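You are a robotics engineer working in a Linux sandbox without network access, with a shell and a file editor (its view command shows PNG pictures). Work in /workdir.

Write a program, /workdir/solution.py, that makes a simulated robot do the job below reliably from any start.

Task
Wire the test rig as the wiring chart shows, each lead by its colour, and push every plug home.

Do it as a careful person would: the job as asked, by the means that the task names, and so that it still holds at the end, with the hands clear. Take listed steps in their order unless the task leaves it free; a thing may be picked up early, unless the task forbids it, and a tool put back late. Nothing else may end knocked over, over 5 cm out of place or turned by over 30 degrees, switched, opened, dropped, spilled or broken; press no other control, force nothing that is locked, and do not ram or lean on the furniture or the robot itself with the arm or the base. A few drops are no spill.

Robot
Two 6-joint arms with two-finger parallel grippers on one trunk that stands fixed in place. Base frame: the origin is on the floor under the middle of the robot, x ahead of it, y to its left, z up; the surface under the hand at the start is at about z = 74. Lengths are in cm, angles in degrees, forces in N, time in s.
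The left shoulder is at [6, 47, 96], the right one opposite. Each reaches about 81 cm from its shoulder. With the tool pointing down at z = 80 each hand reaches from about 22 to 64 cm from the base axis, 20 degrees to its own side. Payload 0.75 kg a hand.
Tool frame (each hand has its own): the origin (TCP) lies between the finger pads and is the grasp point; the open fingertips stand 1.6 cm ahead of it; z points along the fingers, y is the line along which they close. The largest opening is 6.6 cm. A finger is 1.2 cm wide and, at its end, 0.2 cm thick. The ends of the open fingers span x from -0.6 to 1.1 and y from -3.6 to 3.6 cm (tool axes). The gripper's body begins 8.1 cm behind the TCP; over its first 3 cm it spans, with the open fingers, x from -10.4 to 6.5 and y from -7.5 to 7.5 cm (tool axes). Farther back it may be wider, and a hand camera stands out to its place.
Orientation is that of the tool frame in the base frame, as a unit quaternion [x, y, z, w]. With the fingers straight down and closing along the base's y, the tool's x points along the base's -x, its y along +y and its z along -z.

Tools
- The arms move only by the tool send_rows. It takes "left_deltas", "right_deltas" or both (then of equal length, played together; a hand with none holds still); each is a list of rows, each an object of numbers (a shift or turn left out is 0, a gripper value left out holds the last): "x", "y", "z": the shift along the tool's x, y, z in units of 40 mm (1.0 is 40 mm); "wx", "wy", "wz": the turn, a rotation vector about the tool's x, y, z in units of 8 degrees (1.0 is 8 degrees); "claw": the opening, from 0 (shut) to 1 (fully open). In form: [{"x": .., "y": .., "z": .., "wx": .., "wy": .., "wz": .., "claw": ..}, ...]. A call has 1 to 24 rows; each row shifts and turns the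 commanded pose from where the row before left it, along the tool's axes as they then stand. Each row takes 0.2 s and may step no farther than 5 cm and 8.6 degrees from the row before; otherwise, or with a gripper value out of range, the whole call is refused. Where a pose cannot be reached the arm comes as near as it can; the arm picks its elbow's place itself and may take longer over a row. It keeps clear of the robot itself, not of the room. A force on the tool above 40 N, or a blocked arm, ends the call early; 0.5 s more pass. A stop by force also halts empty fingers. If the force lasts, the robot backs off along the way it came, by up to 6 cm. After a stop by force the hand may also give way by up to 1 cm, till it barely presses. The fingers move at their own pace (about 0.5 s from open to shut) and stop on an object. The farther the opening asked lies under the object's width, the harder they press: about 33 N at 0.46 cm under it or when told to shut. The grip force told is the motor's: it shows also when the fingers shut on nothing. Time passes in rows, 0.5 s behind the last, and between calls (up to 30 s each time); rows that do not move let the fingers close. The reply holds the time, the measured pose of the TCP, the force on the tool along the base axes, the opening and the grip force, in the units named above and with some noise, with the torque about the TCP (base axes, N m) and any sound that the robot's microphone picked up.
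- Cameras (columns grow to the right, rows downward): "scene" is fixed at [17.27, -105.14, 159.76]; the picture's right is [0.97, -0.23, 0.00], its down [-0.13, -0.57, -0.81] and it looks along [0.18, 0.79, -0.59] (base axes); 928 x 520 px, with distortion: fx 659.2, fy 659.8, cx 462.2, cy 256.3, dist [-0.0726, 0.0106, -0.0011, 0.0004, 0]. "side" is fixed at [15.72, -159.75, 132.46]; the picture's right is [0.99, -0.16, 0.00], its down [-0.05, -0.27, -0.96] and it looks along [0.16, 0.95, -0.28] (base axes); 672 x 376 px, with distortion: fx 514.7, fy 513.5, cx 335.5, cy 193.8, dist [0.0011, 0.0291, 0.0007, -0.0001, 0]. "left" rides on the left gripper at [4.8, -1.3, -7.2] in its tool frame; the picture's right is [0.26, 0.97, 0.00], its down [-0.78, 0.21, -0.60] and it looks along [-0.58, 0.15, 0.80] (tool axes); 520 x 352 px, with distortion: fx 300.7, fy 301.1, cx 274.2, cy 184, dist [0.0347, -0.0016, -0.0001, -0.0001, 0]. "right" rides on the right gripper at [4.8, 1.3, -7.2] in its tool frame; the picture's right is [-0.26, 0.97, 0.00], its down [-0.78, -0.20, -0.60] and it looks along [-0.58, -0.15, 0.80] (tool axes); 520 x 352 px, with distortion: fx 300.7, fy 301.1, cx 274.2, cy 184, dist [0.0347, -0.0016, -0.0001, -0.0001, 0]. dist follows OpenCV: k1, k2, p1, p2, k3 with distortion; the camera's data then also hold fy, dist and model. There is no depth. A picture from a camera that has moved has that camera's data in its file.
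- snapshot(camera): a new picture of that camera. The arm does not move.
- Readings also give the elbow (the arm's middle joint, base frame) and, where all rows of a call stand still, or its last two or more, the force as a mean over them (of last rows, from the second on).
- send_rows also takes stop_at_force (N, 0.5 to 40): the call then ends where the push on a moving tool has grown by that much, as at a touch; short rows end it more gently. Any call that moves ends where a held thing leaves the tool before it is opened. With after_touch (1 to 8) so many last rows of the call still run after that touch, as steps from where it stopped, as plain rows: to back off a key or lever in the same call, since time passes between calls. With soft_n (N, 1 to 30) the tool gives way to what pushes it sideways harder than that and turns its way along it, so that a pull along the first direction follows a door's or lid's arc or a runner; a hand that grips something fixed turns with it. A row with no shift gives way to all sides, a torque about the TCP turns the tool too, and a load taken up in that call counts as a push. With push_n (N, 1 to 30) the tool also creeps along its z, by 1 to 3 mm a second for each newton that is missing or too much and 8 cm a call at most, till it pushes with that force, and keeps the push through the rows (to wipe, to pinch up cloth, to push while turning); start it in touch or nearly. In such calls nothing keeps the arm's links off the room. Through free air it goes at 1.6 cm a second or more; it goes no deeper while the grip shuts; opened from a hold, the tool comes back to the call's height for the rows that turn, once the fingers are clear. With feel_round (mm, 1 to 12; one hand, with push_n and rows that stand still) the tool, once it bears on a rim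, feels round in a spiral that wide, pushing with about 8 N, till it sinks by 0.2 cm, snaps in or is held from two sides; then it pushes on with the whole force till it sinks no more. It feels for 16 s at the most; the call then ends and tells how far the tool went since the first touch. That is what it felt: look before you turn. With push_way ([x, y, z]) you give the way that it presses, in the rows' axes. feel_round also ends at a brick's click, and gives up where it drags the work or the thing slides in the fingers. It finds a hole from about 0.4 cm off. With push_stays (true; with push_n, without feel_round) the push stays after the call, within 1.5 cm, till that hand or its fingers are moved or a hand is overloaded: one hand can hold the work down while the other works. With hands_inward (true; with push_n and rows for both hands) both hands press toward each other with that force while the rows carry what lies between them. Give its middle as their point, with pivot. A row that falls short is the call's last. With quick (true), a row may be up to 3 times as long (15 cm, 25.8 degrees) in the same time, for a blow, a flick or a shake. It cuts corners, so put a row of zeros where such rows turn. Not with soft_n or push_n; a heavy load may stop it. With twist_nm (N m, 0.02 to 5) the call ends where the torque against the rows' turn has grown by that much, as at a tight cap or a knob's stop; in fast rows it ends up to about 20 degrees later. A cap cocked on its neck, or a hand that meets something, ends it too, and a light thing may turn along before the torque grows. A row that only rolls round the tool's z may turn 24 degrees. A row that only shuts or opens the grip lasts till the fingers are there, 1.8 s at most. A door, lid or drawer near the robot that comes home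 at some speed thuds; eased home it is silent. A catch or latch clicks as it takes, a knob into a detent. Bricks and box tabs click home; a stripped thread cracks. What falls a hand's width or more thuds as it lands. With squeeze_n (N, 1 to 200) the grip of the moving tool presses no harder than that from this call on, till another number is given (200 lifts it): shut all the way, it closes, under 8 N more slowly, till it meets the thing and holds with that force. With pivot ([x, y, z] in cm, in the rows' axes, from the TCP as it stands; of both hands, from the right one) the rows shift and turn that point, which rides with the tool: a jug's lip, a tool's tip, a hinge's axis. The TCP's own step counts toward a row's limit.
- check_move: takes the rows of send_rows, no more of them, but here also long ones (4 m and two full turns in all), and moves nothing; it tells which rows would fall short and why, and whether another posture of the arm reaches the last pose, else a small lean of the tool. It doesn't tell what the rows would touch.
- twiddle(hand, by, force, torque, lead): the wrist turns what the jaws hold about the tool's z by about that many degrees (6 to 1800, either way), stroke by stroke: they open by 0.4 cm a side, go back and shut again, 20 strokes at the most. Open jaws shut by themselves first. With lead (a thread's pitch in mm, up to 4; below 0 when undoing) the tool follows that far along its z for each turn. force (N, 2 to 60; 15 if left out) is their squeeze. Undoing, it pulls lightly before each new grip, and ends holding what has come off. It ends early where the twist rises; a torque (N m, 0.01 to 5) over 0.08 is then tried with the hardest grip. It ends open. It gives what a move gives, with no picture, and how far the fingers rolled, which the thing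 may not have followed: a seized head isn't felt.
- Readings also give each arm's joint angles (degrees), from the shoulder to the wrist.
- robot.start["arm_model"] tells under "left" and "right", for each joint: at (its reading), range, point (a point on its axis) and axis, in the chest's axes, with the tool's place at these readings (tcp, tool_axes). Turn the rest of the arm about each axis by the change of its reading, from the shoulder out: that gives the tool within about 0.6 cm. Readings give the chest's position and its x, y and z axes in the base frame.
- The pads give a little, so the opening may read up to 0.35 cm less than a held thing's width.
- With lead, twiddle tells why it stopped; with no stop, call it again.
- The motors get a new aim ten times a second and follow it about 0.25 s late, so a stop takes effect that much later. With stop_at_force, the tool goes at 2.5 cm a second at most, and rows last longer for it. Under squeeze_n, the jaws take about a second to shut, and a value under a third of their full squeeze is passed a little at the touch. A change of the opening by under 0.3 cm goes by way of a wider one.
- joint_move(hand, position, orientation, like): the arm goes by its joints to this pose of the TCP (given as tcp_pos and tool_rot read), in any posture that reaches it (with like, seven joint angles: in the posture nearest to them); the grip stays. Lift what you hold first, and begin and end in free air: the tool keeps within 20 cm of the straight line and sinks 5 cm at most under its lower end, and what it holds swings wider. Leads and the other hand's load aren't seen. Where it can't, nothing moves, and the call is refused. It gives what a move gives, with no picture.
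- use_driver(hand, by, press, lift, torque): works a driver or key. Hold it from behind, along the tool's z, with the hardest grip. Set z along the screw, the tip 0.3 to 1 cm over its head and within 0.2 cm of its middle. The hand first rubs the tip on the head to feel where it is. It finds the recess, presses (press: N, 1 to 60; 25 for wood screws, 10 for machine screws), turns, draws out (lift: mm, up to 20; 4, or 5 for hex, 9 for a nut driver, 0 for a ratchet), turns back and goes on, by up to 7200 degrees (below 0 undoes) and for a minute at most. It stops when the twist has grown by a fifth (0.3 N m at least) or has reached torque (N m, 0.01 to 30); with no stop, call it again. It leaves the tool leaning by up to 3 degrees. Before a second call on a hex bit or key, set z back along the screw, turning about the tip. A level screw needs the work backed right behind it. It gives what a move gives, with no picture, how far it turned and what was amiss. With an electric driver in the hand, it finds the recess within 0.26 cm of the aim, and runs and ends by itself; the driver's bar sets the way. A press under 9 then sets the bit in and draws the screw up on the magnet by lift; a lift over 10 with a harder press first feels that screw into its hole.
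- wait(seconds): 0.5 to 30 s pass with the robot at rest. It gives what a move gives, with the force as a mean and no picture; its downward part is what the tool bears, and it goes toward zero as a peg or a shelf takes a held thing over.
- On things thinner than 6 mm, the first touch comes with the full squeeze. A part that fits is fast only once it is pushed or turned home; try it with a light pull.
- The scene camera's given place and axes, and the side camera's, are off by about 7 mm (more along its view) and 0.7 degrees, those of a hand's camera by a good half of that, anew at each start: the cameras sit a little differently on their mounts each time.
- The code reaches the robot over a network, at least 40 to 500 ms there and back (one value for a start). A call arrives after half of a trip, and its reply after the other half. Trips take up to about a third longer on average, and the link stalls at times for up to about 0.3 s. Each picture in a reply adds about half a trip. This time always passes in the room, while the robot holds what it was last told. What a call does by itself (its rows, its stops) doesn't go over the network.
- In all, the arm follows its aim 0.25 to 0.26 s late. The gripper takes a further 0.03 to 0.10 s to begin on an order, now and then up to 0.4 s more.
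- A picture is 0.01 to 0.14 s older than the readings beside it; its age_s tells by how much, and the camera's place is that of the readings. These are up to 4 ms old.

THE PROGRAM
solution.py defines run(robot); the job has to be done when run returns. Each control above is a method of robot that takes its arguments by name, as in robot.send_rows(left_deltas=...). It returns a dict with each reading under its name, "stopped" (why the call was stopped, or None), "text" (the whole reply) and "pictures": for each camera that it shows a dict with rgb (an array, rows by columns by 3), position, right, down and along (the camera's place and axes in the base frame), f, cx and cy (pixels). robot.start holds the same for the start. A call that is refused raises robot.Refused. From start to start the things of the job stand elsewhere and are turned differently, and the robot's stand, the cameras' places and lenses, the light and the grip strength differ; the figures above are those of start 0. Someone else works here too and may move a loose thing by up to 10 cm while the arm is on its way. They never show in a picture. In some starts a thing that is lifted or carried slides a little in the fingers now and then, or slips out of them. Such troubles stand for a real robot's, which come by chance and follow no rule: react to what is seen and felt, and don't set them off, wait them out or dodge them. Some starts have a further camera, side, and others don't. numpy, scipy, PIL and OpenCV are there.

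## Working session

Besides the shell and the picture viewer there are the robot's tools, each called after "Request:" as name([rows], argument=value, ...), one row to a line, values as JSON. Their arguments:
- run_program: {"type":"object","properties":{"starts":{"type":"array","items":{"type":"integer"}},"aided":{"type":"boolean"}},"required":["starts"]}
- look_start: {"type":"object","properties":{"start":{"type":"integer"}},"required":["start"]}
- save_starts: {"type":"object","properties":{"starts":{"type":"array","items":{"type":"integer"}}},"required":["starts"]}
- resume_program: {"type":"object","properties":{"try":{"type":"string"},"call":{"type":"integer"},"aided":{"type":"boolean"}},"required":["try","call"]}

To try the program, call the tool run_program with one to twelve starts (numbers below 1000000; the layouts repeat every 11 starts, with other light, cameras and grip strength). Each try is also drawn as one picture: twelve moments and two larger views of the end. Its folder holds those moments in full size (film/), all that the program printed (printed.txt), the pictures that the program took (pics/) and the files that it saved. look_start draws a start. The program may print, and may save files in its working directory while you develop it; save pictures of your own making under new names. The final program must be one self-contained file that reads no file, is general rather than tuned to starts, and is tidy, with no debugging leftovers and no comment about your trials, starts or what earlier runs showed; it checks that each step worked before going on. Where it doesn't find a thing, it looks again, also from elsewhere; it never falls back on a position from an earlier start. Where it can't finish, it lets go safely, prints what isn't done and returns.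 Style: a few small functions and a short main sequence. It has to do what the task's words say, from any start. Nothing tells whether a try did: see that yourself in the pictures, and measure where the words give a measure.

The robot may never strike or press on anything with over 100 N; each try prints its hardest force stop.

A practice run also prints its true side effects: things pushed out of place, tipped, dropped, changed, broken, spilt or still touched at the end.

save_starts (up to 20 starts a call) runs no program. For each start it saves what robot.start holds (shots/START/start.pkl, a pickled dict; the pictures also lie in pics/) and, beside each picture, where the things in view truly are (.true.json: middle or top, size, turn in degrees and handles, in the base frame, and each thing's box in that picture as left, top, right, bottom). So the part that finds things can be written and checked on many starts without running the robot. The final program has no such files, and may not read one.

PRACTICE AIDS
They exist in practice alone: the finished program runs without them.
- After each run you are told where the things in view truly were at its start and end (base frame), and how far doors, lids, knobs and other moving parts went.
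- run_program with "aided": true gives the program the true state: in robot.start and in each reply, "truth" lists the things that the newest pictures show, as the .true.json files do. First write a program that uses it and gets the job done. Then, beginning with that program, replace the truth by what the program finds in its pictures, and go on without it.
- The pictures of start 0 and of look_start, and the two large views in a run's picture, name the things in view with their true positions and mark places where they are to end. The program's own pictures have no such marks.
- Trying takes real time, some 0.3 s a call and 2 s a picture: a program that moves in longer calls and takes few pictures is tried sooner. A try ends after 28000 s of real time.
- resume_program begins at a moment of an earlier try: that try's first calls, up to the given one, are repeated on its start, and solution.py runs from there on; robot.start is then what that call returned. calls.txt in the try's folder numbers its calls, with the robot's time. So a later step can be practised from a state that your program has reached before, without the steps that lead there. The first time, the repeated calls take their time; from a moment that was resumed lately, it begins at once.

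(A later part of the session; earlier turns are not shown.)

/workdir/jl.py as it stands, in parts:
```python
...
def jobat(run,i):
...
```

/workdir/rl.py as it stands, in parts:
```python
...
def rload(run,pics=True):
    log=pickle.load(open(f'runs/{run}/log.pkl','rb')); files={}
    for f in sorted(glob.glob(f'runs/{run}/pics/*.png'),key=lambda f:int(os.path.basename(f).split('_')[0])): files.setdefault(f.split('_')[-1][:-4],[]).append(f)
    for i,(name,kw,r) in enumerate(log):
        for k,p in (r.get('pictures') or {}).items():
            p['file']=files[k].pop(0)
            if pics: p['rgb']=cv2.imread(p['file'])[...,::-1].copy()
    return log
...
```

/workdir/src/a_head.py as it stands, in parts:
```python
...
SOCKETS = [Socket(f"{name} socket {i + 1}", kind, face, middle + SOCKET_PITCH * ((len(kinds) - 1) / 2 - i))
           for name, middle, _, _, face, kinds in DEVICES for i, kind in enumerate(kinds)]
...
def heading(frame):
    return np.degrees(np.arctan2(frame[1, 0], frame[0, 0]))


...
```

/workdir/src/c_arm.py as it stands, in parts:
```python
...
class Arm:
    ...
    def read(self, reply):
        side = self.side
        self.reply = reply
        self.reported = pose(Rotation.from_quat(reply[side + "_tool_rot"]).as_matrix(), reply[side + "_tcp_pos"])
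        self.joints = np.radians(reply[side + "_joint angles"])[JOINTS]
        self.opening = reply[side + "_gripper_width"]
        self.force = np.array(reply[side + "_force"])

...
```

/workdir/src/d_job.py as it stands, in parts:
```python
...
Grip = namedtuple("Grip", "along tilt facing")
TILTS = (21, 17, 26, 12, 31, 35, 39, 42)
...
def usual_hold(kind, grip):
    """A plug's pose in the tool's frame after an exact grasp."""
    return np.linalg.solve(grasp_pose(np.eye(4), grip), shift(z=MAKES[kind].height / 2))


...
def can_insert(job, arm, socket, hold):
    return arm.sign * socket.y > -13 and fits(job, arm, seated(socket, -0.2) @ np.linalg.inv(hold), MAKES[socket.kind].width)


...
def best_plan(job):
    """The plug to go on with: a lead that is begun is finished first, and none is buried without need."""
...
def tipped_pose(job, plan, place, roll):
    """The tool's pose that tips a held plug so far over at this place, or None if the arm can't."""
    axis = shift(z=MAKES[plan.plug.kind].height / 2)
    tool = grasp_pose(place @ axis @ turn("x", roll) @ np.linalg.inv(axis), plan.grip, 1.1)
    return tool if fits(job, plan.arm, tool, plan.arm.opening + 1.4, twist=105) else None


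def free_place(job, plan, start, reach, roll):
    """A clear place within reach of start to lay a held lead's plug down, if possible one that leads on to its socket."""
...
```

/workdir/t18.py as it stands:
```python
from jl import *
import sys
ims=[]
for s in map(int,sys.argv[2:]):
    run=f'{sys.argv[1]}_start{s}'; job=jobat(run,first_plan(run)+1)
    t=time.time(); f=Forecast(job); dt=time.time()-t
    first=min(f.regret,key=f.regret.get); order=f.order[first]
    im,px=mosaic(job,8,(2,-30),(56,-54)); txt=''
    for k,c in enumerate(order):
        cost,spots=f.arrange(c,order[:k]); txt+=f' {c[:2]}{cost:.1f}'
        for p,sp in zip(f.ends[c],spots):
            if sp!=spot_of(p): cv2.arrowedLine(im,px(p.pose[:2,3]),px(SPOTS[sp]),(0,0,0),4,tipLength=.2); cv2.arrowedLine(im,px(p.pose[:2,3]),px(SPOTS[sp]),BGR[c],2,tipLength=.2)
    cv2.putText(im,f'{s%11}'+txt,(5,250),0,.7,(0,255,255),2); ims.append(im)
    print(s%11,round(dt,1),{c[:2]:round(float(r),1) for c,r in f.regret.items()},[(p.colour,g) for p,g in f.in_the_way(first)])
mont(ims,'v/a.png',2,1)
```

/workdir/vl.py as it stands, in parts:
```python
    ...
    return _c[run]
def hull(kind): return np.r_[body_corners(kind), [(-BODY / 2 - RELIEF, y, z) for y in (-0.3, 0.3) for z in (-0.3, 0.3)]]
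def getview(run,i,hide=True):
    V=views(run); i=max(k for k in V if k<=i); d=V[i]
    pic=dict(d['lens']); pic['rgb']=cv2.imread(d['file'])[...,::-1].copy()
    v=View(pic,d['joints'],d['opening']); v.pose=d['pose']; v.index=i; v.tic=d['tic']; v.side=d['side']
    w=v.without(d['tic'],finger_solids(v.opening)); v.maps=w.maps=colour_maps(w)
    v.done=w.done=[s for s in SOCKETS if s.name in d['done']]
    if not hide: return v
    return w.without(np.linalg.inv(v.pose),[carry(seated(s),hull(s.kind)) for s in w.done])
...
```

```bash
cd /workdir && python - <<'E'
import re
t=open('vl.py').read()
t=t.replace("pic=dict(d['lens']); pic['rgb']=cv2.imread(d['file'])","pic=dict(d['lens']); pic['rgb']=cv2.imread(d['file'] or logof(run)[i][2]['pictures'][d['side']]['file'])")
t=t.replace("def hull(kind)","import functools\n@functools.lru_cache(4)\ndef logof(run): return rload(run,False)\ndef hull(kind)")
open('vl.py','w').write(t)
E
cat rl.py; cat > t20.py <<'E'
from jl import *
import sys
for a in ['24:650','24:723','26:162','26:562','27:755','27:851','30:1019','29:877','30:303']:
    s,i=a.split(':'); job=jobat('022_start'+s,int(i)); t=time.time(); plan=best_plan(job); t1=time.time()-t
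    plan.arm.opening=1.4; o=[]
    for roll in (55,-55):
        t=time.time(); pl=free_place(job,plan,plan.foot,60,roll); o.append((pl[:2,3].round(),round(heading(pl)),tipped_pose(job,plan,pl,roll) is not None,round(time.time()-t,1)))
    print(a,round(t1,1),plan.plug.colour,plan.arm.side,plan.grip,plan.foot[:2,3].round(),plan.goal,o)
# insertion feasibility
for s in (22,25):
    job=jobat(f'022_start{s}',60)
    print([[next((t for t in sorted(TILTS) if can_insert(job,arm,k,usual_hold(k.kind,Grip(-0.4,t,False)))),None) for k in SOCKETS] for arm in job.arms])
E
python t20.py
```

```text
import pickle, cv2, numpy as np, glob, os
from mont import mont
np.set_printoptions(precision=2, suppress=True, linewidth=200)
def rload(run,pics=True):
    log=pickle.load(open(f'runs/{run}/log.pkl','rb')); files={}
    for f in sorted(glob.glob(f'runs/{run}/pics/*.png'),key=lambda f:int(os.path.basename(f).split('_')[0])): files.setdefault(f.split('_')[-1][:-4],[]).append(f)
    for i,(name,kw,r) in enumerate(log):
        for k,p in (r.get('pictures') or {}).items():
            p['file']=files[k].pop(0)
            if pics: p['rgb']=cv2.imread(p['file'])[...,::-1].copy()
    return log
class Fake: pass
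def src(*extra): return ''.join(open(f).read() for f in ['src/a_head.py','src/b_view.py','src/b2_plugs.py','src/c_arm.py',*extra])
24:650 0.5 red left Grip(along=-0.4, tilt=21, facing=False) [-12.  34.] None [(array([-8., 34.]), 4, True, 0.6), (array([-6., 34.]), 4, True, 0.6)]
24:723 0.4 red left Grip(along=-0.4, tilt=21, facing=False) [-12.  35.] None [(array([-9., 33.]), 0, True, 0.7), (array([-9., 33.]), 0, True, 0.7)]
26:162 0.5 blue left Grip(along=-0.4, tilt=17, facing=False) [-8. 24.] None [(array([-6., 21.]), -28, True, 0.7), (array([-15.,  20.]), -60, True, 0.7)]
26:562 0.2 green right Grip(along=-0.8, tilt=21, facing=False) [ -9. -25.] None [(array([-14., -28.]), 20, True, 0.8), (array([-14., -20.]), 60, True, 0.5)]
27:755 0.1 green right Grip(along=-0.4, tilt=21, facing=False) [ -6. -22.] None [(array([-10., -21.]), 20, True, 0.6), (array([ -8., -24.]), 0, True, 0.5)]
27:851 0.1 green right Grip(along=-0.4, tilt=21, facing=False) [-12. -10.] None [(array([ -9., -10.]), -60, True, 0.6), (array([ -9., -10.]), 20, True, 0.5)]
30:1019 0.1 white left Grip(along=-0.4, tilt=26, facing=False) [ -7. -14.] None [(array([-14., -14.]), -60, True, 0.5), (array([-9.,  0.]), 62, True, 0.6)]
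29:877 0.5 purple right Grip(along=0.1, tilt=12, facing=False) [ -8. -10.] None [(array([-10., -15.]), -65, True, 0.8), (array([-10., -16.]), 25, True, 0.7)]
30:303 0.3 green right Grip(along=-0.4, tilt=16, facing=False) [-11. -35.] None [(array([-10., -40.]), 0, True, 0.6), (array([-10., -40.]), -19, True, 0.5)]
[[12, 12, 12, 12, 12, 12, 12, 26, None, None, None, None, None, None], [None, None, None, None, None, None, None, None, 26, 12, 12, 12, 12, 12]]
[[12, 12, 12, 12, 12, 12, 12, 12, 12, 26, None, None, None, None], [None, None, None, None, None, None, None, None, 26, 12, 12, 12, 12, 12]]
```

```bash
cd /workdir && rm -rf src_023 && cp -r src src_023
```

```text
(no output)
```

Request:
run_program(starts=[33,34,35,36,37,38,39,40,41,42,43])

```text
start 33: the program ran to its end; ended at 1230 s after 761 calls; force stops 0; side effects: none; picture: runs/023_start33/film.png
truly, at the start (base frame, cm): red lead middle [36.0, 39.3, 74.3]; red plug middle [48.0, 42.7, 74.6], turned -89.0 degrees; red plug middle [48.2, 36.5, 74.6], turned -89.0 degrees; orange lead middle [35.6, 17.8, 74.7]; orange plug middle [47.8, 17.9, 74.6], turned -101.0 degrees; orange plug middle [46.6, 11.8, 74.6], turned -101.0 degrees; blue lead middle [26.2, 18.0, 74.2]; blue plug middle [36.3, 25.8, 74.7], turned -67.0 degrees; blue plug middle [38.7, 20.1, 74.7], turned -67.0 degrees; white lead middle [34.0, -6.0, 74.3]; white plug middle [46.5, -5.1, 74.6], turned -100.0 degrees; white plug middle [45.4, -11.2, 74.6], turned -100.0 degrees; purple lead middle [39.1, 7.8, 74.3]; purple plug middle [51.6, 6.4, 74.6], turned -111.0 degrees; purple plug middle [49.4, 0.6, 74.6], turned -111.0 degrees; green lead middle [36.4, -37.9, 74.3]
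truly, at the end (base frame, cm): red lead middle [44.0, 23.9, 76.5]; red plug middle [53.8, 10.4, 77.2], turned 90.0 degrees; red plug middle [53.7, 37.3, 77.3], turned -164.0 degrees; orange lead middle [42.1, 36.5, 75.7]; orange plug middle [53.8, 41.7, 77.2], turned -90.0 degrees; orange plug middle [53.8, 30.2, 77.2], turned -90.0 degrees; blue lead middle [42.5, 15.9, 75.7]; blue plug middle [54.0, 25.8, 77.2], turned -90.0 degrees; blue plug middle [53.9, 6.0, 77.3], turned -90.0 degrees; white lead middle [42.2, 9.8, 75.6]; white plug middle [53.8, 18.3, 77.2], turned -90.0 degrees; white plug middle [53.7, 1.6, 77.2], turned -90.0 degrees; purple lead middle [42.0, -8.1, 75.4]; purple plug middle [53.8, -2.8, 77.2], turned -90.0 degrees; purple plug middle [53.8, -15.1, 77.2], turned -90.0 degrees; green lead middle [44.4, -12.6, 76.6]
The plug has come out of SUPPLY socket 1
The plug has come out of SUPPLY socket 2
Trouble: stopped in row 18 (right hand): the held thing left the tool; the commanded pose is now the measured one
The plug has come out of DRIVE socket 2

start 34: the program ran to its end; ended at 812 s after 573 calls; force stops 0; side effects: none; picture: runs/023_start34/film.png
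truly, at the start (base frame, cm): red lead middle [33.1, 37.8, 74.3]; red plug middle [44.9, 42.1, 74.6], turned -85.0 degrees; red plug middle [45.5, 35.9, 74.6], turned -85.0 degrees; orange lead middle [37.8, 18.1, 74.8]; orange plug middle [50.1, 19.4, 74.6], turned -99.0 degrees; orange plug middle [49.1, 13.2, 74.6], turned -99.0 degrees; blue lead middle [29.7, 17.3, 74.3]; blue plug middle [41.8, 21.0, 74.7], turned -87.0 degrees; blue plug middle [42.1, 14.8, 74.7], turned -87.0 degrees; white lead middle [34.2, -5.6, 74.4]; white plug middle [47.0, -6.9, 74.6], turned -110.0 degrees; white plug middle [44.1, -12.6, 74.6], turned -108.0 degrees; purple lead middle [33.7, -1.0, 74.4]; purple plug middle [44.1, 6.1, 74.6], turned -73.0 degrees; purple plug middle [46.0, 0.2, 74.6], turned -72.0 degrees; green lead middle [34.8, -38.9, 74.3]
truly, at the end (base frame, cm): red lead middle [45.6, 20.4, 76.1]; red plug middle [53.7, 37.1, 77.2], turned -84.0 degrees; red plug middle [53.7, 10.3, 77.2], turned -87.0 degrees; orange lead middle [42.0, 35.9, 75.8]; orange plug middle [53.8, 41.7, 77.1], turned -90.0 degrees; orange plug middle [53.8, 30.2, 77.2], turned -90.0 degrees; blue lead middle [42.6, 16.2, 75.7]; blue plug middle [53.9, 25.7, 77.3], turned -89.0 degrees; blue plug middle [54.0, 6.0, 77.2], turned -90.0 degrees; white lead middle [42.6, 7.8, 75.5]; white plug middle [53.8, 18.2, 77.2], turned -88.0 degrees; white plug middle [53.7, 1.5, 77.1], turned -88.0 degrees; purple lead middle [42.5, -6.2, 75.6]; purple plug middle [53.8, -2.8, 77.2], turned -90.0 degrees; purple plug middle [53.7, -15.0, 77.2], turned -91.0 degrees; green lead middle [44.2, -13.9, 76.5]
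The plug has come out of CONTROLLER socket 1

start 35: the program ran to its end; ended at 895 s after 580 calls; force stops 0; side effects: none; picture: runs/023_start35/film.png
truly, at the start (base frame, cm): red lead middle [37.4, 41.0, 74.4]; red plug middle [50.1, 45.3, 74.6], turned -82.0 degrees; red plug middle [48.7, 40.0, 74.6], turned -80.0 degrees; orange lead middle [31.5, 15.1, 74.3]; orange plug middle [43.4, 19.3, 74.6], turned -85.0 degrees; orange plug middle [43.9, 13.1, 74.6], turned -85.0 degrees; blue lead middle [40.9, 33.4, 74.4]; blue plug middle [53.4, 33.9, 74.7], turned -103.0 degrees; blue plug middle [52.6, 27.8, 74.7], turned -102.0 degrees; white lead middle [38.5, -9.0, 74.3]; white plug middle [50.4, -5.3, 74.6], turned -87.0 degrees; white plug middle [50.7, -11.5, 74.6], turned -87.0 degrees; purple lead middle [40.2, 3.0, 74.3]; purple plug middle [52.0, 7.2, 74.6], turned -85.0 degrees; purple plug middle [52.6, 1.0, 74.6], turned -85.0 degrees; green lead middle [29.4, -33.2, 74.4]
truly, at the end (base frame, cm): red lead middle [46.5, 23.3, 76.1]; red plug middle [53.8, 37.2, 77.2], turned -87.0 degrees; red plug middle [53.8, 10.5, 77.2], turned -91.0 degrees; orange lead middle [47.1, 28.9, 75.6]; orange plug middle [53.8, 41.7, 77.1], turned -90.0 degrees; orange plug middle [53.8, 30.2, 77.2], turned -90.0 degrees; blue lead middle [43.3, 17.0, 75.3]; blue plug middle [54.0, 25.8, 77.2], turned -91.0 degrees; blue plug middle [54.0, 6.0, 77.2], turned -91.0 degrees; white lead middle [44.1, 5.9, 75.7]; white plug middle [53.8, 18.2, 77.2], turned -88.0 degrees; white plug middle [53.8, 1.6, 77.1], turned -89.0 degrees; purple lead middle [43.3, -8.0, 75.9]; purple plug middle [53.8, -2.7, 77.2], turned 89.0 degrees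; purple plug middle [53.8, -15.0, 77.2], turned 89.0 degrees; green lead middle [42.7, -17.5, 75.8]

start 36: the program ran to its end; ended at 1088 s after 769 calls; force stops 1, the hardest at 40 N; side effects: none; picture: runs/023_start36/film.png
truly, at the start (base frame, cm): red lead middle [34.0, 35.4, 74.4]; red plug middle [42.3, 44.9, 74.6], turned -59.0 degrees; red plug middle [45.6, 39.7, 74.6], turned -58.0 degrees; orange lead middle [33.7, 14.4, 74.3]; orange plug middle [44.4, 17.5, 74.6], turned -70.0 degrees; orange plug middle [46.5, 11.7, 74.6], turned -70.0 degrees; blue lead middle [29.1, 31.9, 74.4]; blue plug middle [41.9, 33.2, 74.7], turned -97.0 degrees; blue plug middle [40.7, 27.0, 74.7], turned -99.0 degrees; white lead middle [35.6, -5.9, 74.3]; white plug middle [47.4, -1.8, 74.6], turned -86.0 degrees; white plug middle [47.9, -8.0, 74.6], turned -86.0 degrees; purple lead middle [27.2, 9.1, 74.3]; purple plug middle [39.8, 8.7, 74.6], turned -106.0 degrees; purple plug middle [38.0, 2.7, 74.6], turned -106.0 degrees; green lead middle [34.8, -21.3, 74.3]
truly, at the end (base frame, cm): red lead middle [38.9, 29.0, 75.2]; red plug middle [48.8, 42.3, 77.2], turned -90.0 degrees; red plug middle [48.8, 15.4, 77.2], turned -91.0 degrees; orange lead middle [40.1, 40.1, 76.3]; orange plug middle [48.8, 46.6, 77.3], turned -88.0 degrees; orange plug middle [48.8, 35.2, 77.1], turned -89.0 degrees; blue lead middle [39.7, 25.7, 76.0]; blue plug middle [49.0, 30.8, 77.2], turned -90.0 degrees; blue plug middle [48.9, 11.1, 77.2], turned -94.0 degrees; white lead middle [37.3, 15.9, 75.7]; white plug middle [48.8, 23.2, 77.3], turned -89.0 degrees; white plug middle [48.8, 6.6, 77.2], turned -91.0 degrees; purple lead middle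 [36.9, -4.3, 75.8]; purple plug middle [48.8, 2.2, 77.3], turned -90.0 degrees; purple plug middle [48.7, -10.1, 77.3], turned -91.0 degrees; green lead middle [37.6, -12.2, 75.6]
Trouble: stopped in row 1 (right hand): the force on the tool passed its limit at 40 N (the readings are from after the stop); the commanded pose is now the measured one
Trouble: stopped in row 4 (right hand): the held thing left the tool; the commanded pose is now the measured one
The plug has come out of CAMERA socket 1
The plug has come out of CONTROLLER socket 3
The plug has come out of SCANNER socket 2

start 37: the program ran to its end; ended at 871 s after 597 calls; force stops 0; side effects: none; picture: runs/023_start37/film.png
truly, at the start (base frame, cm): red lead middle [28.0, 47.7, 74.3]; red plug middle [40.2, 44.9, 74.6], turned -117.0 degrees; red plug middle [37.3, 39.4, 74.6], turned -117.0 degrees; orange lead middle [27.4, 25.8, 74.4]; orange plug middle [39.0, 20.8, 74.7], turned -118.0 degrees; orange plug middle [35.1, 16.2, 74.7], turned -128.0 degrees; blue lead middle [31.0, 24.3, 74.4]; blue plug middle [40.3, 33.0, 74.7], turned -65.0 degrees; blue plug middle [43.2, 27.4, 74.7], turned -60.0 degrees; white lead middle [26.2, -9.9, 74.3]; white plug middle [36.8, -3.3, 74.6], turned -72.0 degrees; white plug middle [38.7, -9.2, 74.6], turned -72.0 degrees; purple lead middle [34.0, 3.6, 74.3]; purple plug middle [46.6, 3.7, 74.6], turned -104.0 degrees; purple plug middle [45.1, -2.3, 74.6], turned -104.0 degrees; green lead middle [35.6, -36.4, 74.3]
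truly, at the end (base frame, cm): red lead middle [38.7, 29.0, 75.6]; red plug middle [48.8, 42.3, 77.2], turned -90.0 degrees; red plug middle [48.8, 15.4, 77.2], turned -90.0 degrees; orange lead middle [38.7, 38.2, 76.1]; orange plug middle [48.8, 46.7, 77.2], turned 91.0 degrees; orange plug middle [48.8, 35.2, 77.2], turned -90.0 degrees; blue lead middle [39.3, 25.0, 75.6]; blue plug middle [48.9, 30.8, 77.2], turned -89.0 degrees; blue plug middle [48.9, 11.1, 77.2], turned -92.0 degrees; white lead middle [37.3, 15.0, 75.8]; white plug middle [48.8, 23.2, 77.2], turned -89.0 degrees; white plug middle [48.8, 6.6, 77.3], turned -90.0 degrees; purple lead middle [37.7, -0.5, 76.5]; purple plug middle [48.7, 2.3, 77.2], turned -93.0 degrees; purple plug middle [48.7, -10.1, 77.2], turned -91.0 degrees; green lead middle [40.4, -8.0, 77.7]
Trouble: stopped in row 3 (right hand): the arm was blocked (hand on the robot's body); the commanded pose is now the measured one
The plug has come out of FORCE socket 1

start 38: the program ran to its end; ended at 1553 s after 980 calls; force stops 0; side effects: none; picture: runs/023_start38/film.png
truly, at the start (base frame, cm): red lead middle [27.8, 41.5, 74.3]; red plug middle [39.5, 45.8, 74.6], turned -84.0 degrees; red plug middle [40.1, 39.6, 74.6], turned -84.0 degrees; orange lead middle [27.9, 16.3, 74.5]; orange plug middle [39.0, 11.0, 75.1], turned -128.0 degrees; orange plug middle [36.9, 7.9, 74.7], turned -120.0 degrees; blue lead middle [34.4, 13.7, 74.3]; blue plug middle [46.3, 18.6, 74.7], turned -88.0 degrees; blue plug middle [46.9, 12.3, 74.7], turned -80.0 degrees; white lead middle [29.9, -5.5, 74.3]; white plug middle [42.4, -5.4, 74.6], turned -104.0 degrees; white plug middle [40.9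, -11.5, 74.6], turned -104.0 degrees; purple lead middle [34.4, 3.4, 74.3]; purple plug middle [46.6, 6.2, 74.6], turned -90.0 degrees; purple plug middle [46.4, 0.0, 74.6], turned -92.0 degrees; green lead middle [31.0, -34.7, 74.3]
truly, at the end (base frame, cm): red lead middle [42.6, 23.1, 77.0]; red plug middle [48.8, 37.2, 77.2], turned -88.0 degrees; red plug middle [48.8, 10.4, 77.3], turned -90.0 degrees; orange lead middle [36.9, 35.5, 75.6]; orange plug middle [48.8, 41.7, 77.2], turned -90.0 degrees; orange plug middle [48.8, 30.2, 77.2], turned -90.0 degrees; blue lead middle [37.7, 15.5, 75.3]; blue plug middle [49.0, 25.8, 77.2], turned -90.0 degrees; blue plug middle [48.9, 6.0, 77.2], turned -92.0 degrees; white lead middle [37.7, 7.5, 75.7]; white plug middle [48.8, 18.2, 77.3], turned -89.0 degrees; white plug middle [48.8, 1.6, 77.2], turned -89.0 degrees; purple lead middle [37.4, -6.2, 75.4]; purple plug middle [48.8, -2.7, 77.2], turned -91.0 degrees; purple plug middle [48.7, -15.0, 77.2], turned -92.0 degrees; green lead middle [38.4, -17.9, 75.4]
The plug has come out of DRIVE socket 2
Trouble: stopped in row 4 (left hand): the arm was blocked (arm near the robot's body); the commanded pose is now the measured one

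start 39: the program ran to its end; ended at 1589 s after 1154 calls; force stops 0; side effects: none; picture: runs/023_start39/film.png
truly, at the start (base frame, cm): red lead middle [34.5, 52.2, 74.3]; red plug middle [46.9, 50.2, 74.6], turned -113.0 degrees; red plug middle [44.4, 44.5, 74.6], turned -113.0 degrees; orange lead middle [31.5, 16.3, 74.4]; orange plug middle [42.5, 22.3, 74.6], turned -75.0 degrees; orange plug middle [44.1, 16.3, 74.6], turned -76.0 degrees; blue lead middle [35.8, 27.0, 74.3]; blue plug middle [47.2, 32.5, 74.7], turned -79.0 degrees; blue plug middle [48.4, 26.5, 74.7], turned -79.0 degrees; white lead middle [34.8, -0.8, 74.3]; white plug middle [47.1, -3.4, 74.6], turned -116.0 degrees; white plug middle [44.4, -8.9, 74.6], turned -116.0 degrees; purple lead middle [40.6, 12.4, 74.3]; purple plug middle [52.8, 9.6, 74.6], turned -117.0 degrees; purple plug middle [50.0, 4.1, 74.6], turned -117.0 degrees; green lead middle [39.3, -21.5, 74.4]
truly, at the end (base frame, cm): red lead middle [44.6, 27.8, 76.1]; red plug middle [53.8, 42.2, 77.2], turned -87.0 degrees; red plug middle [53.7, 15.4, 77.1], turned -89.0 degrees; orange lead middle [43.2, 37.4, 75.9]; orange plug middle [53.8, 46.6, 77.2], turned -87.0 degrees; orange plug middle [53.8, 35.2, 77.3], turned -90.0 degrees; blue lead middle [42.8, 22.0, 75.6]; blue plug middle [53.9, 30.8, 77.3], turned -90.0 degrees; blue plug middle [54.0, 11.0, 77.3], turned -90.0 degrees; white lead middle [42.2, 15.0, 75.7]; white plug middle [53.8, 23.3, 77.2], turned -89.0 degrees; white plug middle [53.8, 6.6, 77.2], turned -91.0 degrees; purple lead middle [42.0, -4.1, 75.5]; purple plug middle [53.8, 2.2, 77.2], turned -90.0 degrees; purple plug middle [53.8, -10.1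, 77.2], turned -91.0 degrees; green lead middle [42.7, -15.6, 75.3]
Not wired: DRIVE socket 1

start 40: the program ran to its end; ended at 1688 s after 948 calls; force stops 0; side effects: none; picture: runs/023_start40/film.png
truly, at the start (base frame, cm): red lead middle [35.5, 49.0, 74.3]; red plug middle [48.0, 48.0, 74.6], turned -109.0 degrees; red plug middle [46.0, 42.1, 74.6], turned -109.0 degrees; orange lead middle [29.0, 13.9, 74.3]; orange plug middle [38.4, 22.8, 74.6], turned -59.0 degrees; orange plug middle [40.5, 17.3, 74.7], turned -59.0 degrees; blue lead middle [34.7, 31.8, 74.3]; blue plug middle [46.7, 36.0, 74.7], turned -85.0 degrees; blue plug middle [47.2, 29.8, 74.7], turned -85.0 degrees; white lead middle [27.4, -8.0, 74.3]; white plug middle [38.2, -1.6, 74.6], turned -74.0 degrees; white plug middle [39.9, -7.6, 74.6], turned -74.0 degrees; purple lead middle [35.0, 8.2, 74.4]; purple plug middle [47.2, 10.9, 74.6], turned -89.0 degrees; purple plug middle [47.2, 4.9, 74.6], turned -93.0 degrees; green lead middle [35.8, -35.1, 74.3]
truly, at the end (base frame, cm): red lead middle [41.6, 31.0, 76.2]; red plug middle [48.8, 42.3, 77.2], turned -90.0 degrees; red plug middle [48.8, 15.4, 77.2], turned -91.0 degrees; orange lead middle [37.1, 40.3, 75.5]; orange plug middle [48.7, 46.6, 77.2], turned -88.0 degrees; orange plug middle [48.8, 35.2, 77.2], turned -89.0 degrees; blue lead middle [37.6, 21.4, 75.4]; blue plug middle [48.9, 30.8, 77.2], turned -90.0 degrees; blue plug middle [48.9, 11.1, 77.1], turned -93.0 degrees; white lead middle [37.7, -1.9, 75.8]; white plug middle [48.7, 6.5, 77.4], turned 92.0 degrees; white plug middle [30.8, 3.9, 74.9], turned -54.0 degrees; purple lead middle [37.6, -1.6, 75.0]; purple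 plug middle [48.7, 2.1, 77.1], turned -89.0 degrees; purple plug middle [48.8, -10.1, 77.1], turned -90.0 degrees; green lead middle [37.1, -10.1, 76.1]
The plug has come out of FORCE socket 1
The plug has come out of CAMERA socket 1
The plug has come out of CONTROLLER socket 2
Trouble: a finger came down on something
Not wired: CAMERA socket 1

start 41: the program ran to its end; ended at 1609 s after 1152 calls; force stops 0; side effects: none; picture: runs/023_start41/film.png
truly, at the start (base frame, cm): red lead middle [27.8, 52.1, 74.3]; red plug middle [40.0, 49.2, 74.6], turned -118.0 degrees; red plug middle [37.1, 43.7, 74.6], turned -118.0 degrees; orange lead middle [33.7, 23.7, 74.3]; orange plug middle [46.3, 24.6, 74.6], turned -100.0 degrees; orange plug middle [45.1, 18.5, 74.6], turned -100.0 degrees; blue lead middle [35.0, 40.0, 74.3]; blue plug middle [47.6, 40.2, 74.7], turned -103.0 degrees; blue plug middle [46.3, 34.1, 74.7], turned -103.0 degrees; white lead middle [31.8, 2.5, 74.3]; white plug middle [43.9, -0.9, 74.6], turned -115.0 degrees; white plug middle [40.7, -6.1, 74.6], turned -119.0 degrees; purple lead middle [33.3, 6.4, 74.3]; purple plug middle [44.6, 11.4, 74.6], turned -84.0 degrees; purple plug middle [46.0, 5.3, 74.6], turned -82.0 degrees; green lead middle [27.9, -34.1, 74.3]
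truly, at the end (base frame, cm): red lead middle [38.7, 28.8, 76.0]; red plug middle [48.7, 42.3, 77.3], turned -89.0 degrees; red plug middle [48.7, 15.4, 77.2], turned -90.0 degrees; orange lead middle [39.3, 35.6, 76.5]; orange plug middle [48.7, 46.6, 77.2], turned -87.0 degrees; orange plug middle [48.8, 35.2, 77.2], turned -90.0 degrees; blue lead middle [37.7, 21.9, 75.4]; blue plug middle [49.0, 30.8, 77.2], turned -90.0 degrees; blue plug middle [49.0, 11.0, 77.2], turned -90.0 degrees; white lead middle [35.4, 11.3, 75.3]; white plug middle [48.7, 23.2, 77.1], turned -87.0 degrees; white plug middle [28.3, 2.0, 75.7], turned -29.0 degrees; purple lead middle [39.6, -0.4, 75.8]; purple plug middle [48.8, 2.2, 77.2], turned -89.0 degrees; purple plug middle [48.7, -10.0, 77.2], turned -94.0 degrees; green lead middle [37.9, -12.6, 75.4]
The plug has come out of CONTROLLER socket 3
Not wired: CONTROLLER socket 3

start 42: the program ran to its end; ended at 907 s after 575 calls; force stops 0; side effects: none; picture: runs/023_start42/film.png
truly, at the start (base frame, cm): red lead middle [34.9, 32.2, 74.3]; red plug middle [44.3, 40.4, 74.6], turned -63.0 degrees; red plug middle [47.1, 34.9, 74.6], turned -63.0 degrees; orange lead middle [32.8, 8.6, 74.4]; orange plug middle [45.3, 9.5, 74.6], turned -100.0 degrees; orange plug middle [44.2, 3.3, 74.6], turned -100.0 degrees; blue lead middle [35.3, 22.4, 74.3]; blue plug middle [47.0, 27.3, 74.7], turned -82.0 degrees; blue plug middle [48.0, 21.1, 74.7], turned -82.0 degrees; white lead middle [31.5, -11.2, 74.4]; white plug middle [42.0, -4.1, 74.6], turned -69.0 degrees; white plug middle [43.8, -10.0, 74.6], turned -70.0 degrees; purple lead middle [40.4, 5.3, 74.3]; purple plug middle [52.8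, 5.1, 74.6], turned -106.0 degrees; purple plug middle [51.3, -0.9, 74.6], turned -105.0 degrees; green lead middle [30.8, -37.5, 74.3]
truly, at the end (base frame, cm): red lead middle [46.0, 21.0, 76.3]; red plug middle [53.7, 37.1, 77.2], turned -85.0 degrees; red plug middle [53.8, 10.3, 77.2], turned -87.0 degrees; orange lead middle [46.1, 29.6, 76.4]; orange plug middle [53.8, 41.7, 77.2], turned -89.0 degrees; orange plug middle [53.7, 30.1, 77.2], turned -86.0 degrees; blue lead middle [42.6, 16.6, 75.6]; blue plug middle [54.0, 25.8, 77.2], turned -90.0 degrees; blue plug middle [54.0, 6.0, 77.2], turned -91.0 degrees; white lead middle [42.3, 8.7, 75.6]; white plug middle [53.7, 18.3, 77.2], turned -89.0 degrees; white plug middle [53.8, 1.5, 77.1], turned -89.0 degrees; purple lead middle [43.0, -5.2, 75.6]; purple plug middle [53.8, -2.8, 77.2], turned -91.0 degrees; purple plug middle [53.8, -15.0, 77.2], turned -92.0 degrees; green lead middle [42.1, -14.6, 75.7]

start 43: the program ran to its end; ended at 1647 s after 887 calls; force stops 0; side effects: none; picture: runs/023_start43/film.png
truly, at the start (base frame, cm): red lead middle [37.9, 40.8, 74.3]; red plug middle [50.3, 42.6, 74.6], turned -96.0 degrees; red plug middle [49.6, 36.4, 74.6], turned -96.0 degrees; orange lead middle [36.9, 7.8, 74.5]; orange plug middle [45.3, 17.1, 74.7], turned -59.0 degrees; orange plug middle [48.7, 11.9, 74.6], turned -55.0 degrees; blue lead middle [39.7, 13.3, 74.4]; blue plug middle [48.1, 22.8, 74.7], turned -54.0 degrees; blue plug middle [51.5, 17.6, 74.7], turned -56.0 degrees; white lead middle [38.5, -15.9, 74.3]; white plug middle [47.1, -6.9, 74.6], turned -58.0 degrees; white plug middle [50.5, -12.1, 74.6], turned -58.0 degrees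; purple lead middle [35.7, 6.4, 74.8]; purple plug middle [48.2, 7.1, 74.7], turned -102.0 degrees; purple plug middle [47.0, 0.8, 74.6], turned -100.0 degrees; green lead middle [37.0, -32.2, 74.3]
truly, at the end (base frame, cm): red lead middle [41.9, 25.3, 75.6]; red plug middle [53.8, 37.3, 77.2], turned -89.0 degrees; red plug middle [40.5, 7.1, 75.2], turned -138.0 degrees; orange lead middle [44.8, 8.5, 74.8]; orange plug middle [49.9, 15.2, 75.2], turned -18.0 degrees; orange plug middle [53.7, 11.2, 74.6], turned -39.0 degrees; blue lead middle [46.9, 16.0, 76.7]; blue plug middle [53.9, 25.7, 77.2], turned -87.0 degrees; blue plug middle [42.6, 11.4, 75.5], turned 107.0 degrees; white lead middle [44.7, 8.3, 76.2]; white plug middle [53.8, 18.4, 77.2], turned -92.0 degrees; white plug middle [53.8, 1.6, 77.2], turned -89.0 degrees; purple lead middle [46.0, -1.8, 76.2]; purple plug middle [53.7, -2.6, 77.2], turned -96.0 degrees; purple plug middle [53.7, -14.9, 77.2], turned -96.0 degrees; green lead middle [42.4, -1.4, 76.3]
The plug has come out of FORCE socket 1
Trouble: a finger came down on something
The plug has come out of DRIVE socket 1
Trouble: the fingers caught more than the cable
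The plug has come out of CONTROLLER socket 1
Not wired: SUPPLY socket 1
Not wired: SCANNER socket 1
Not wired: CONTROLLER socket 1
Not wired: CONTROLLER socket 2
Not wired: DRIVE socket 1
```

```bash
cd /workdir; ls; wc -l src/*.py
```

```text
__pycache__
ba.pkl
ba.py
base.py
build.py
cal1.pkl
cal1.py
cal2.py
cal3.py
cal4.pkl
cal4.py
cams7.pkl
devnote.py
devrec.py
devrec_add.py
dv.py
e1.py
e2.py
e3.py
e4.py
ed1.py
fing.py
fing2.py
fr.py
jl.py
ll.py
mc.py
mk.sh
mm.py
mont.py
mx.py
nt.sh
od.py
p1.py
pics
pl1.py
plugs.pkl
replay.out
replay.py
rigfit.py
rl.py
runs
sc.py
sg.py
shots
sol_020.py
solution.py
sq.py
src
src_015
src_018
src_020
src_022
src_023
start0
t1.py
t10.py
t11.py
t12.py
t13.py
t14.py
t15.py
t16.py
t17.py
t18.py
t19.py
t2.py
t20.py
t3.py
t3b.py
t4.py
t5.py
t6.py
t7.py
t8.py
t9.py
t_ch.py
t_chart.py
t_cmd.py
t_crop.py
t_dims.py
t_k2.py
t_kp.py
t_plug.py
t_q.py
t_reg.py
t_side.py
top.py
v
vl.py
white.pkl
x1.py
x2.py
x20.py
x3.py
x4.py
x5.py
x6.py
x7.py
x8.py
xc.py
  125 src/a_head.py
  329 src/b2_plugs.py
  191 src/b_view.py
  254 src/c_arm.py
  950 src/d_job.py
 1849 total
```

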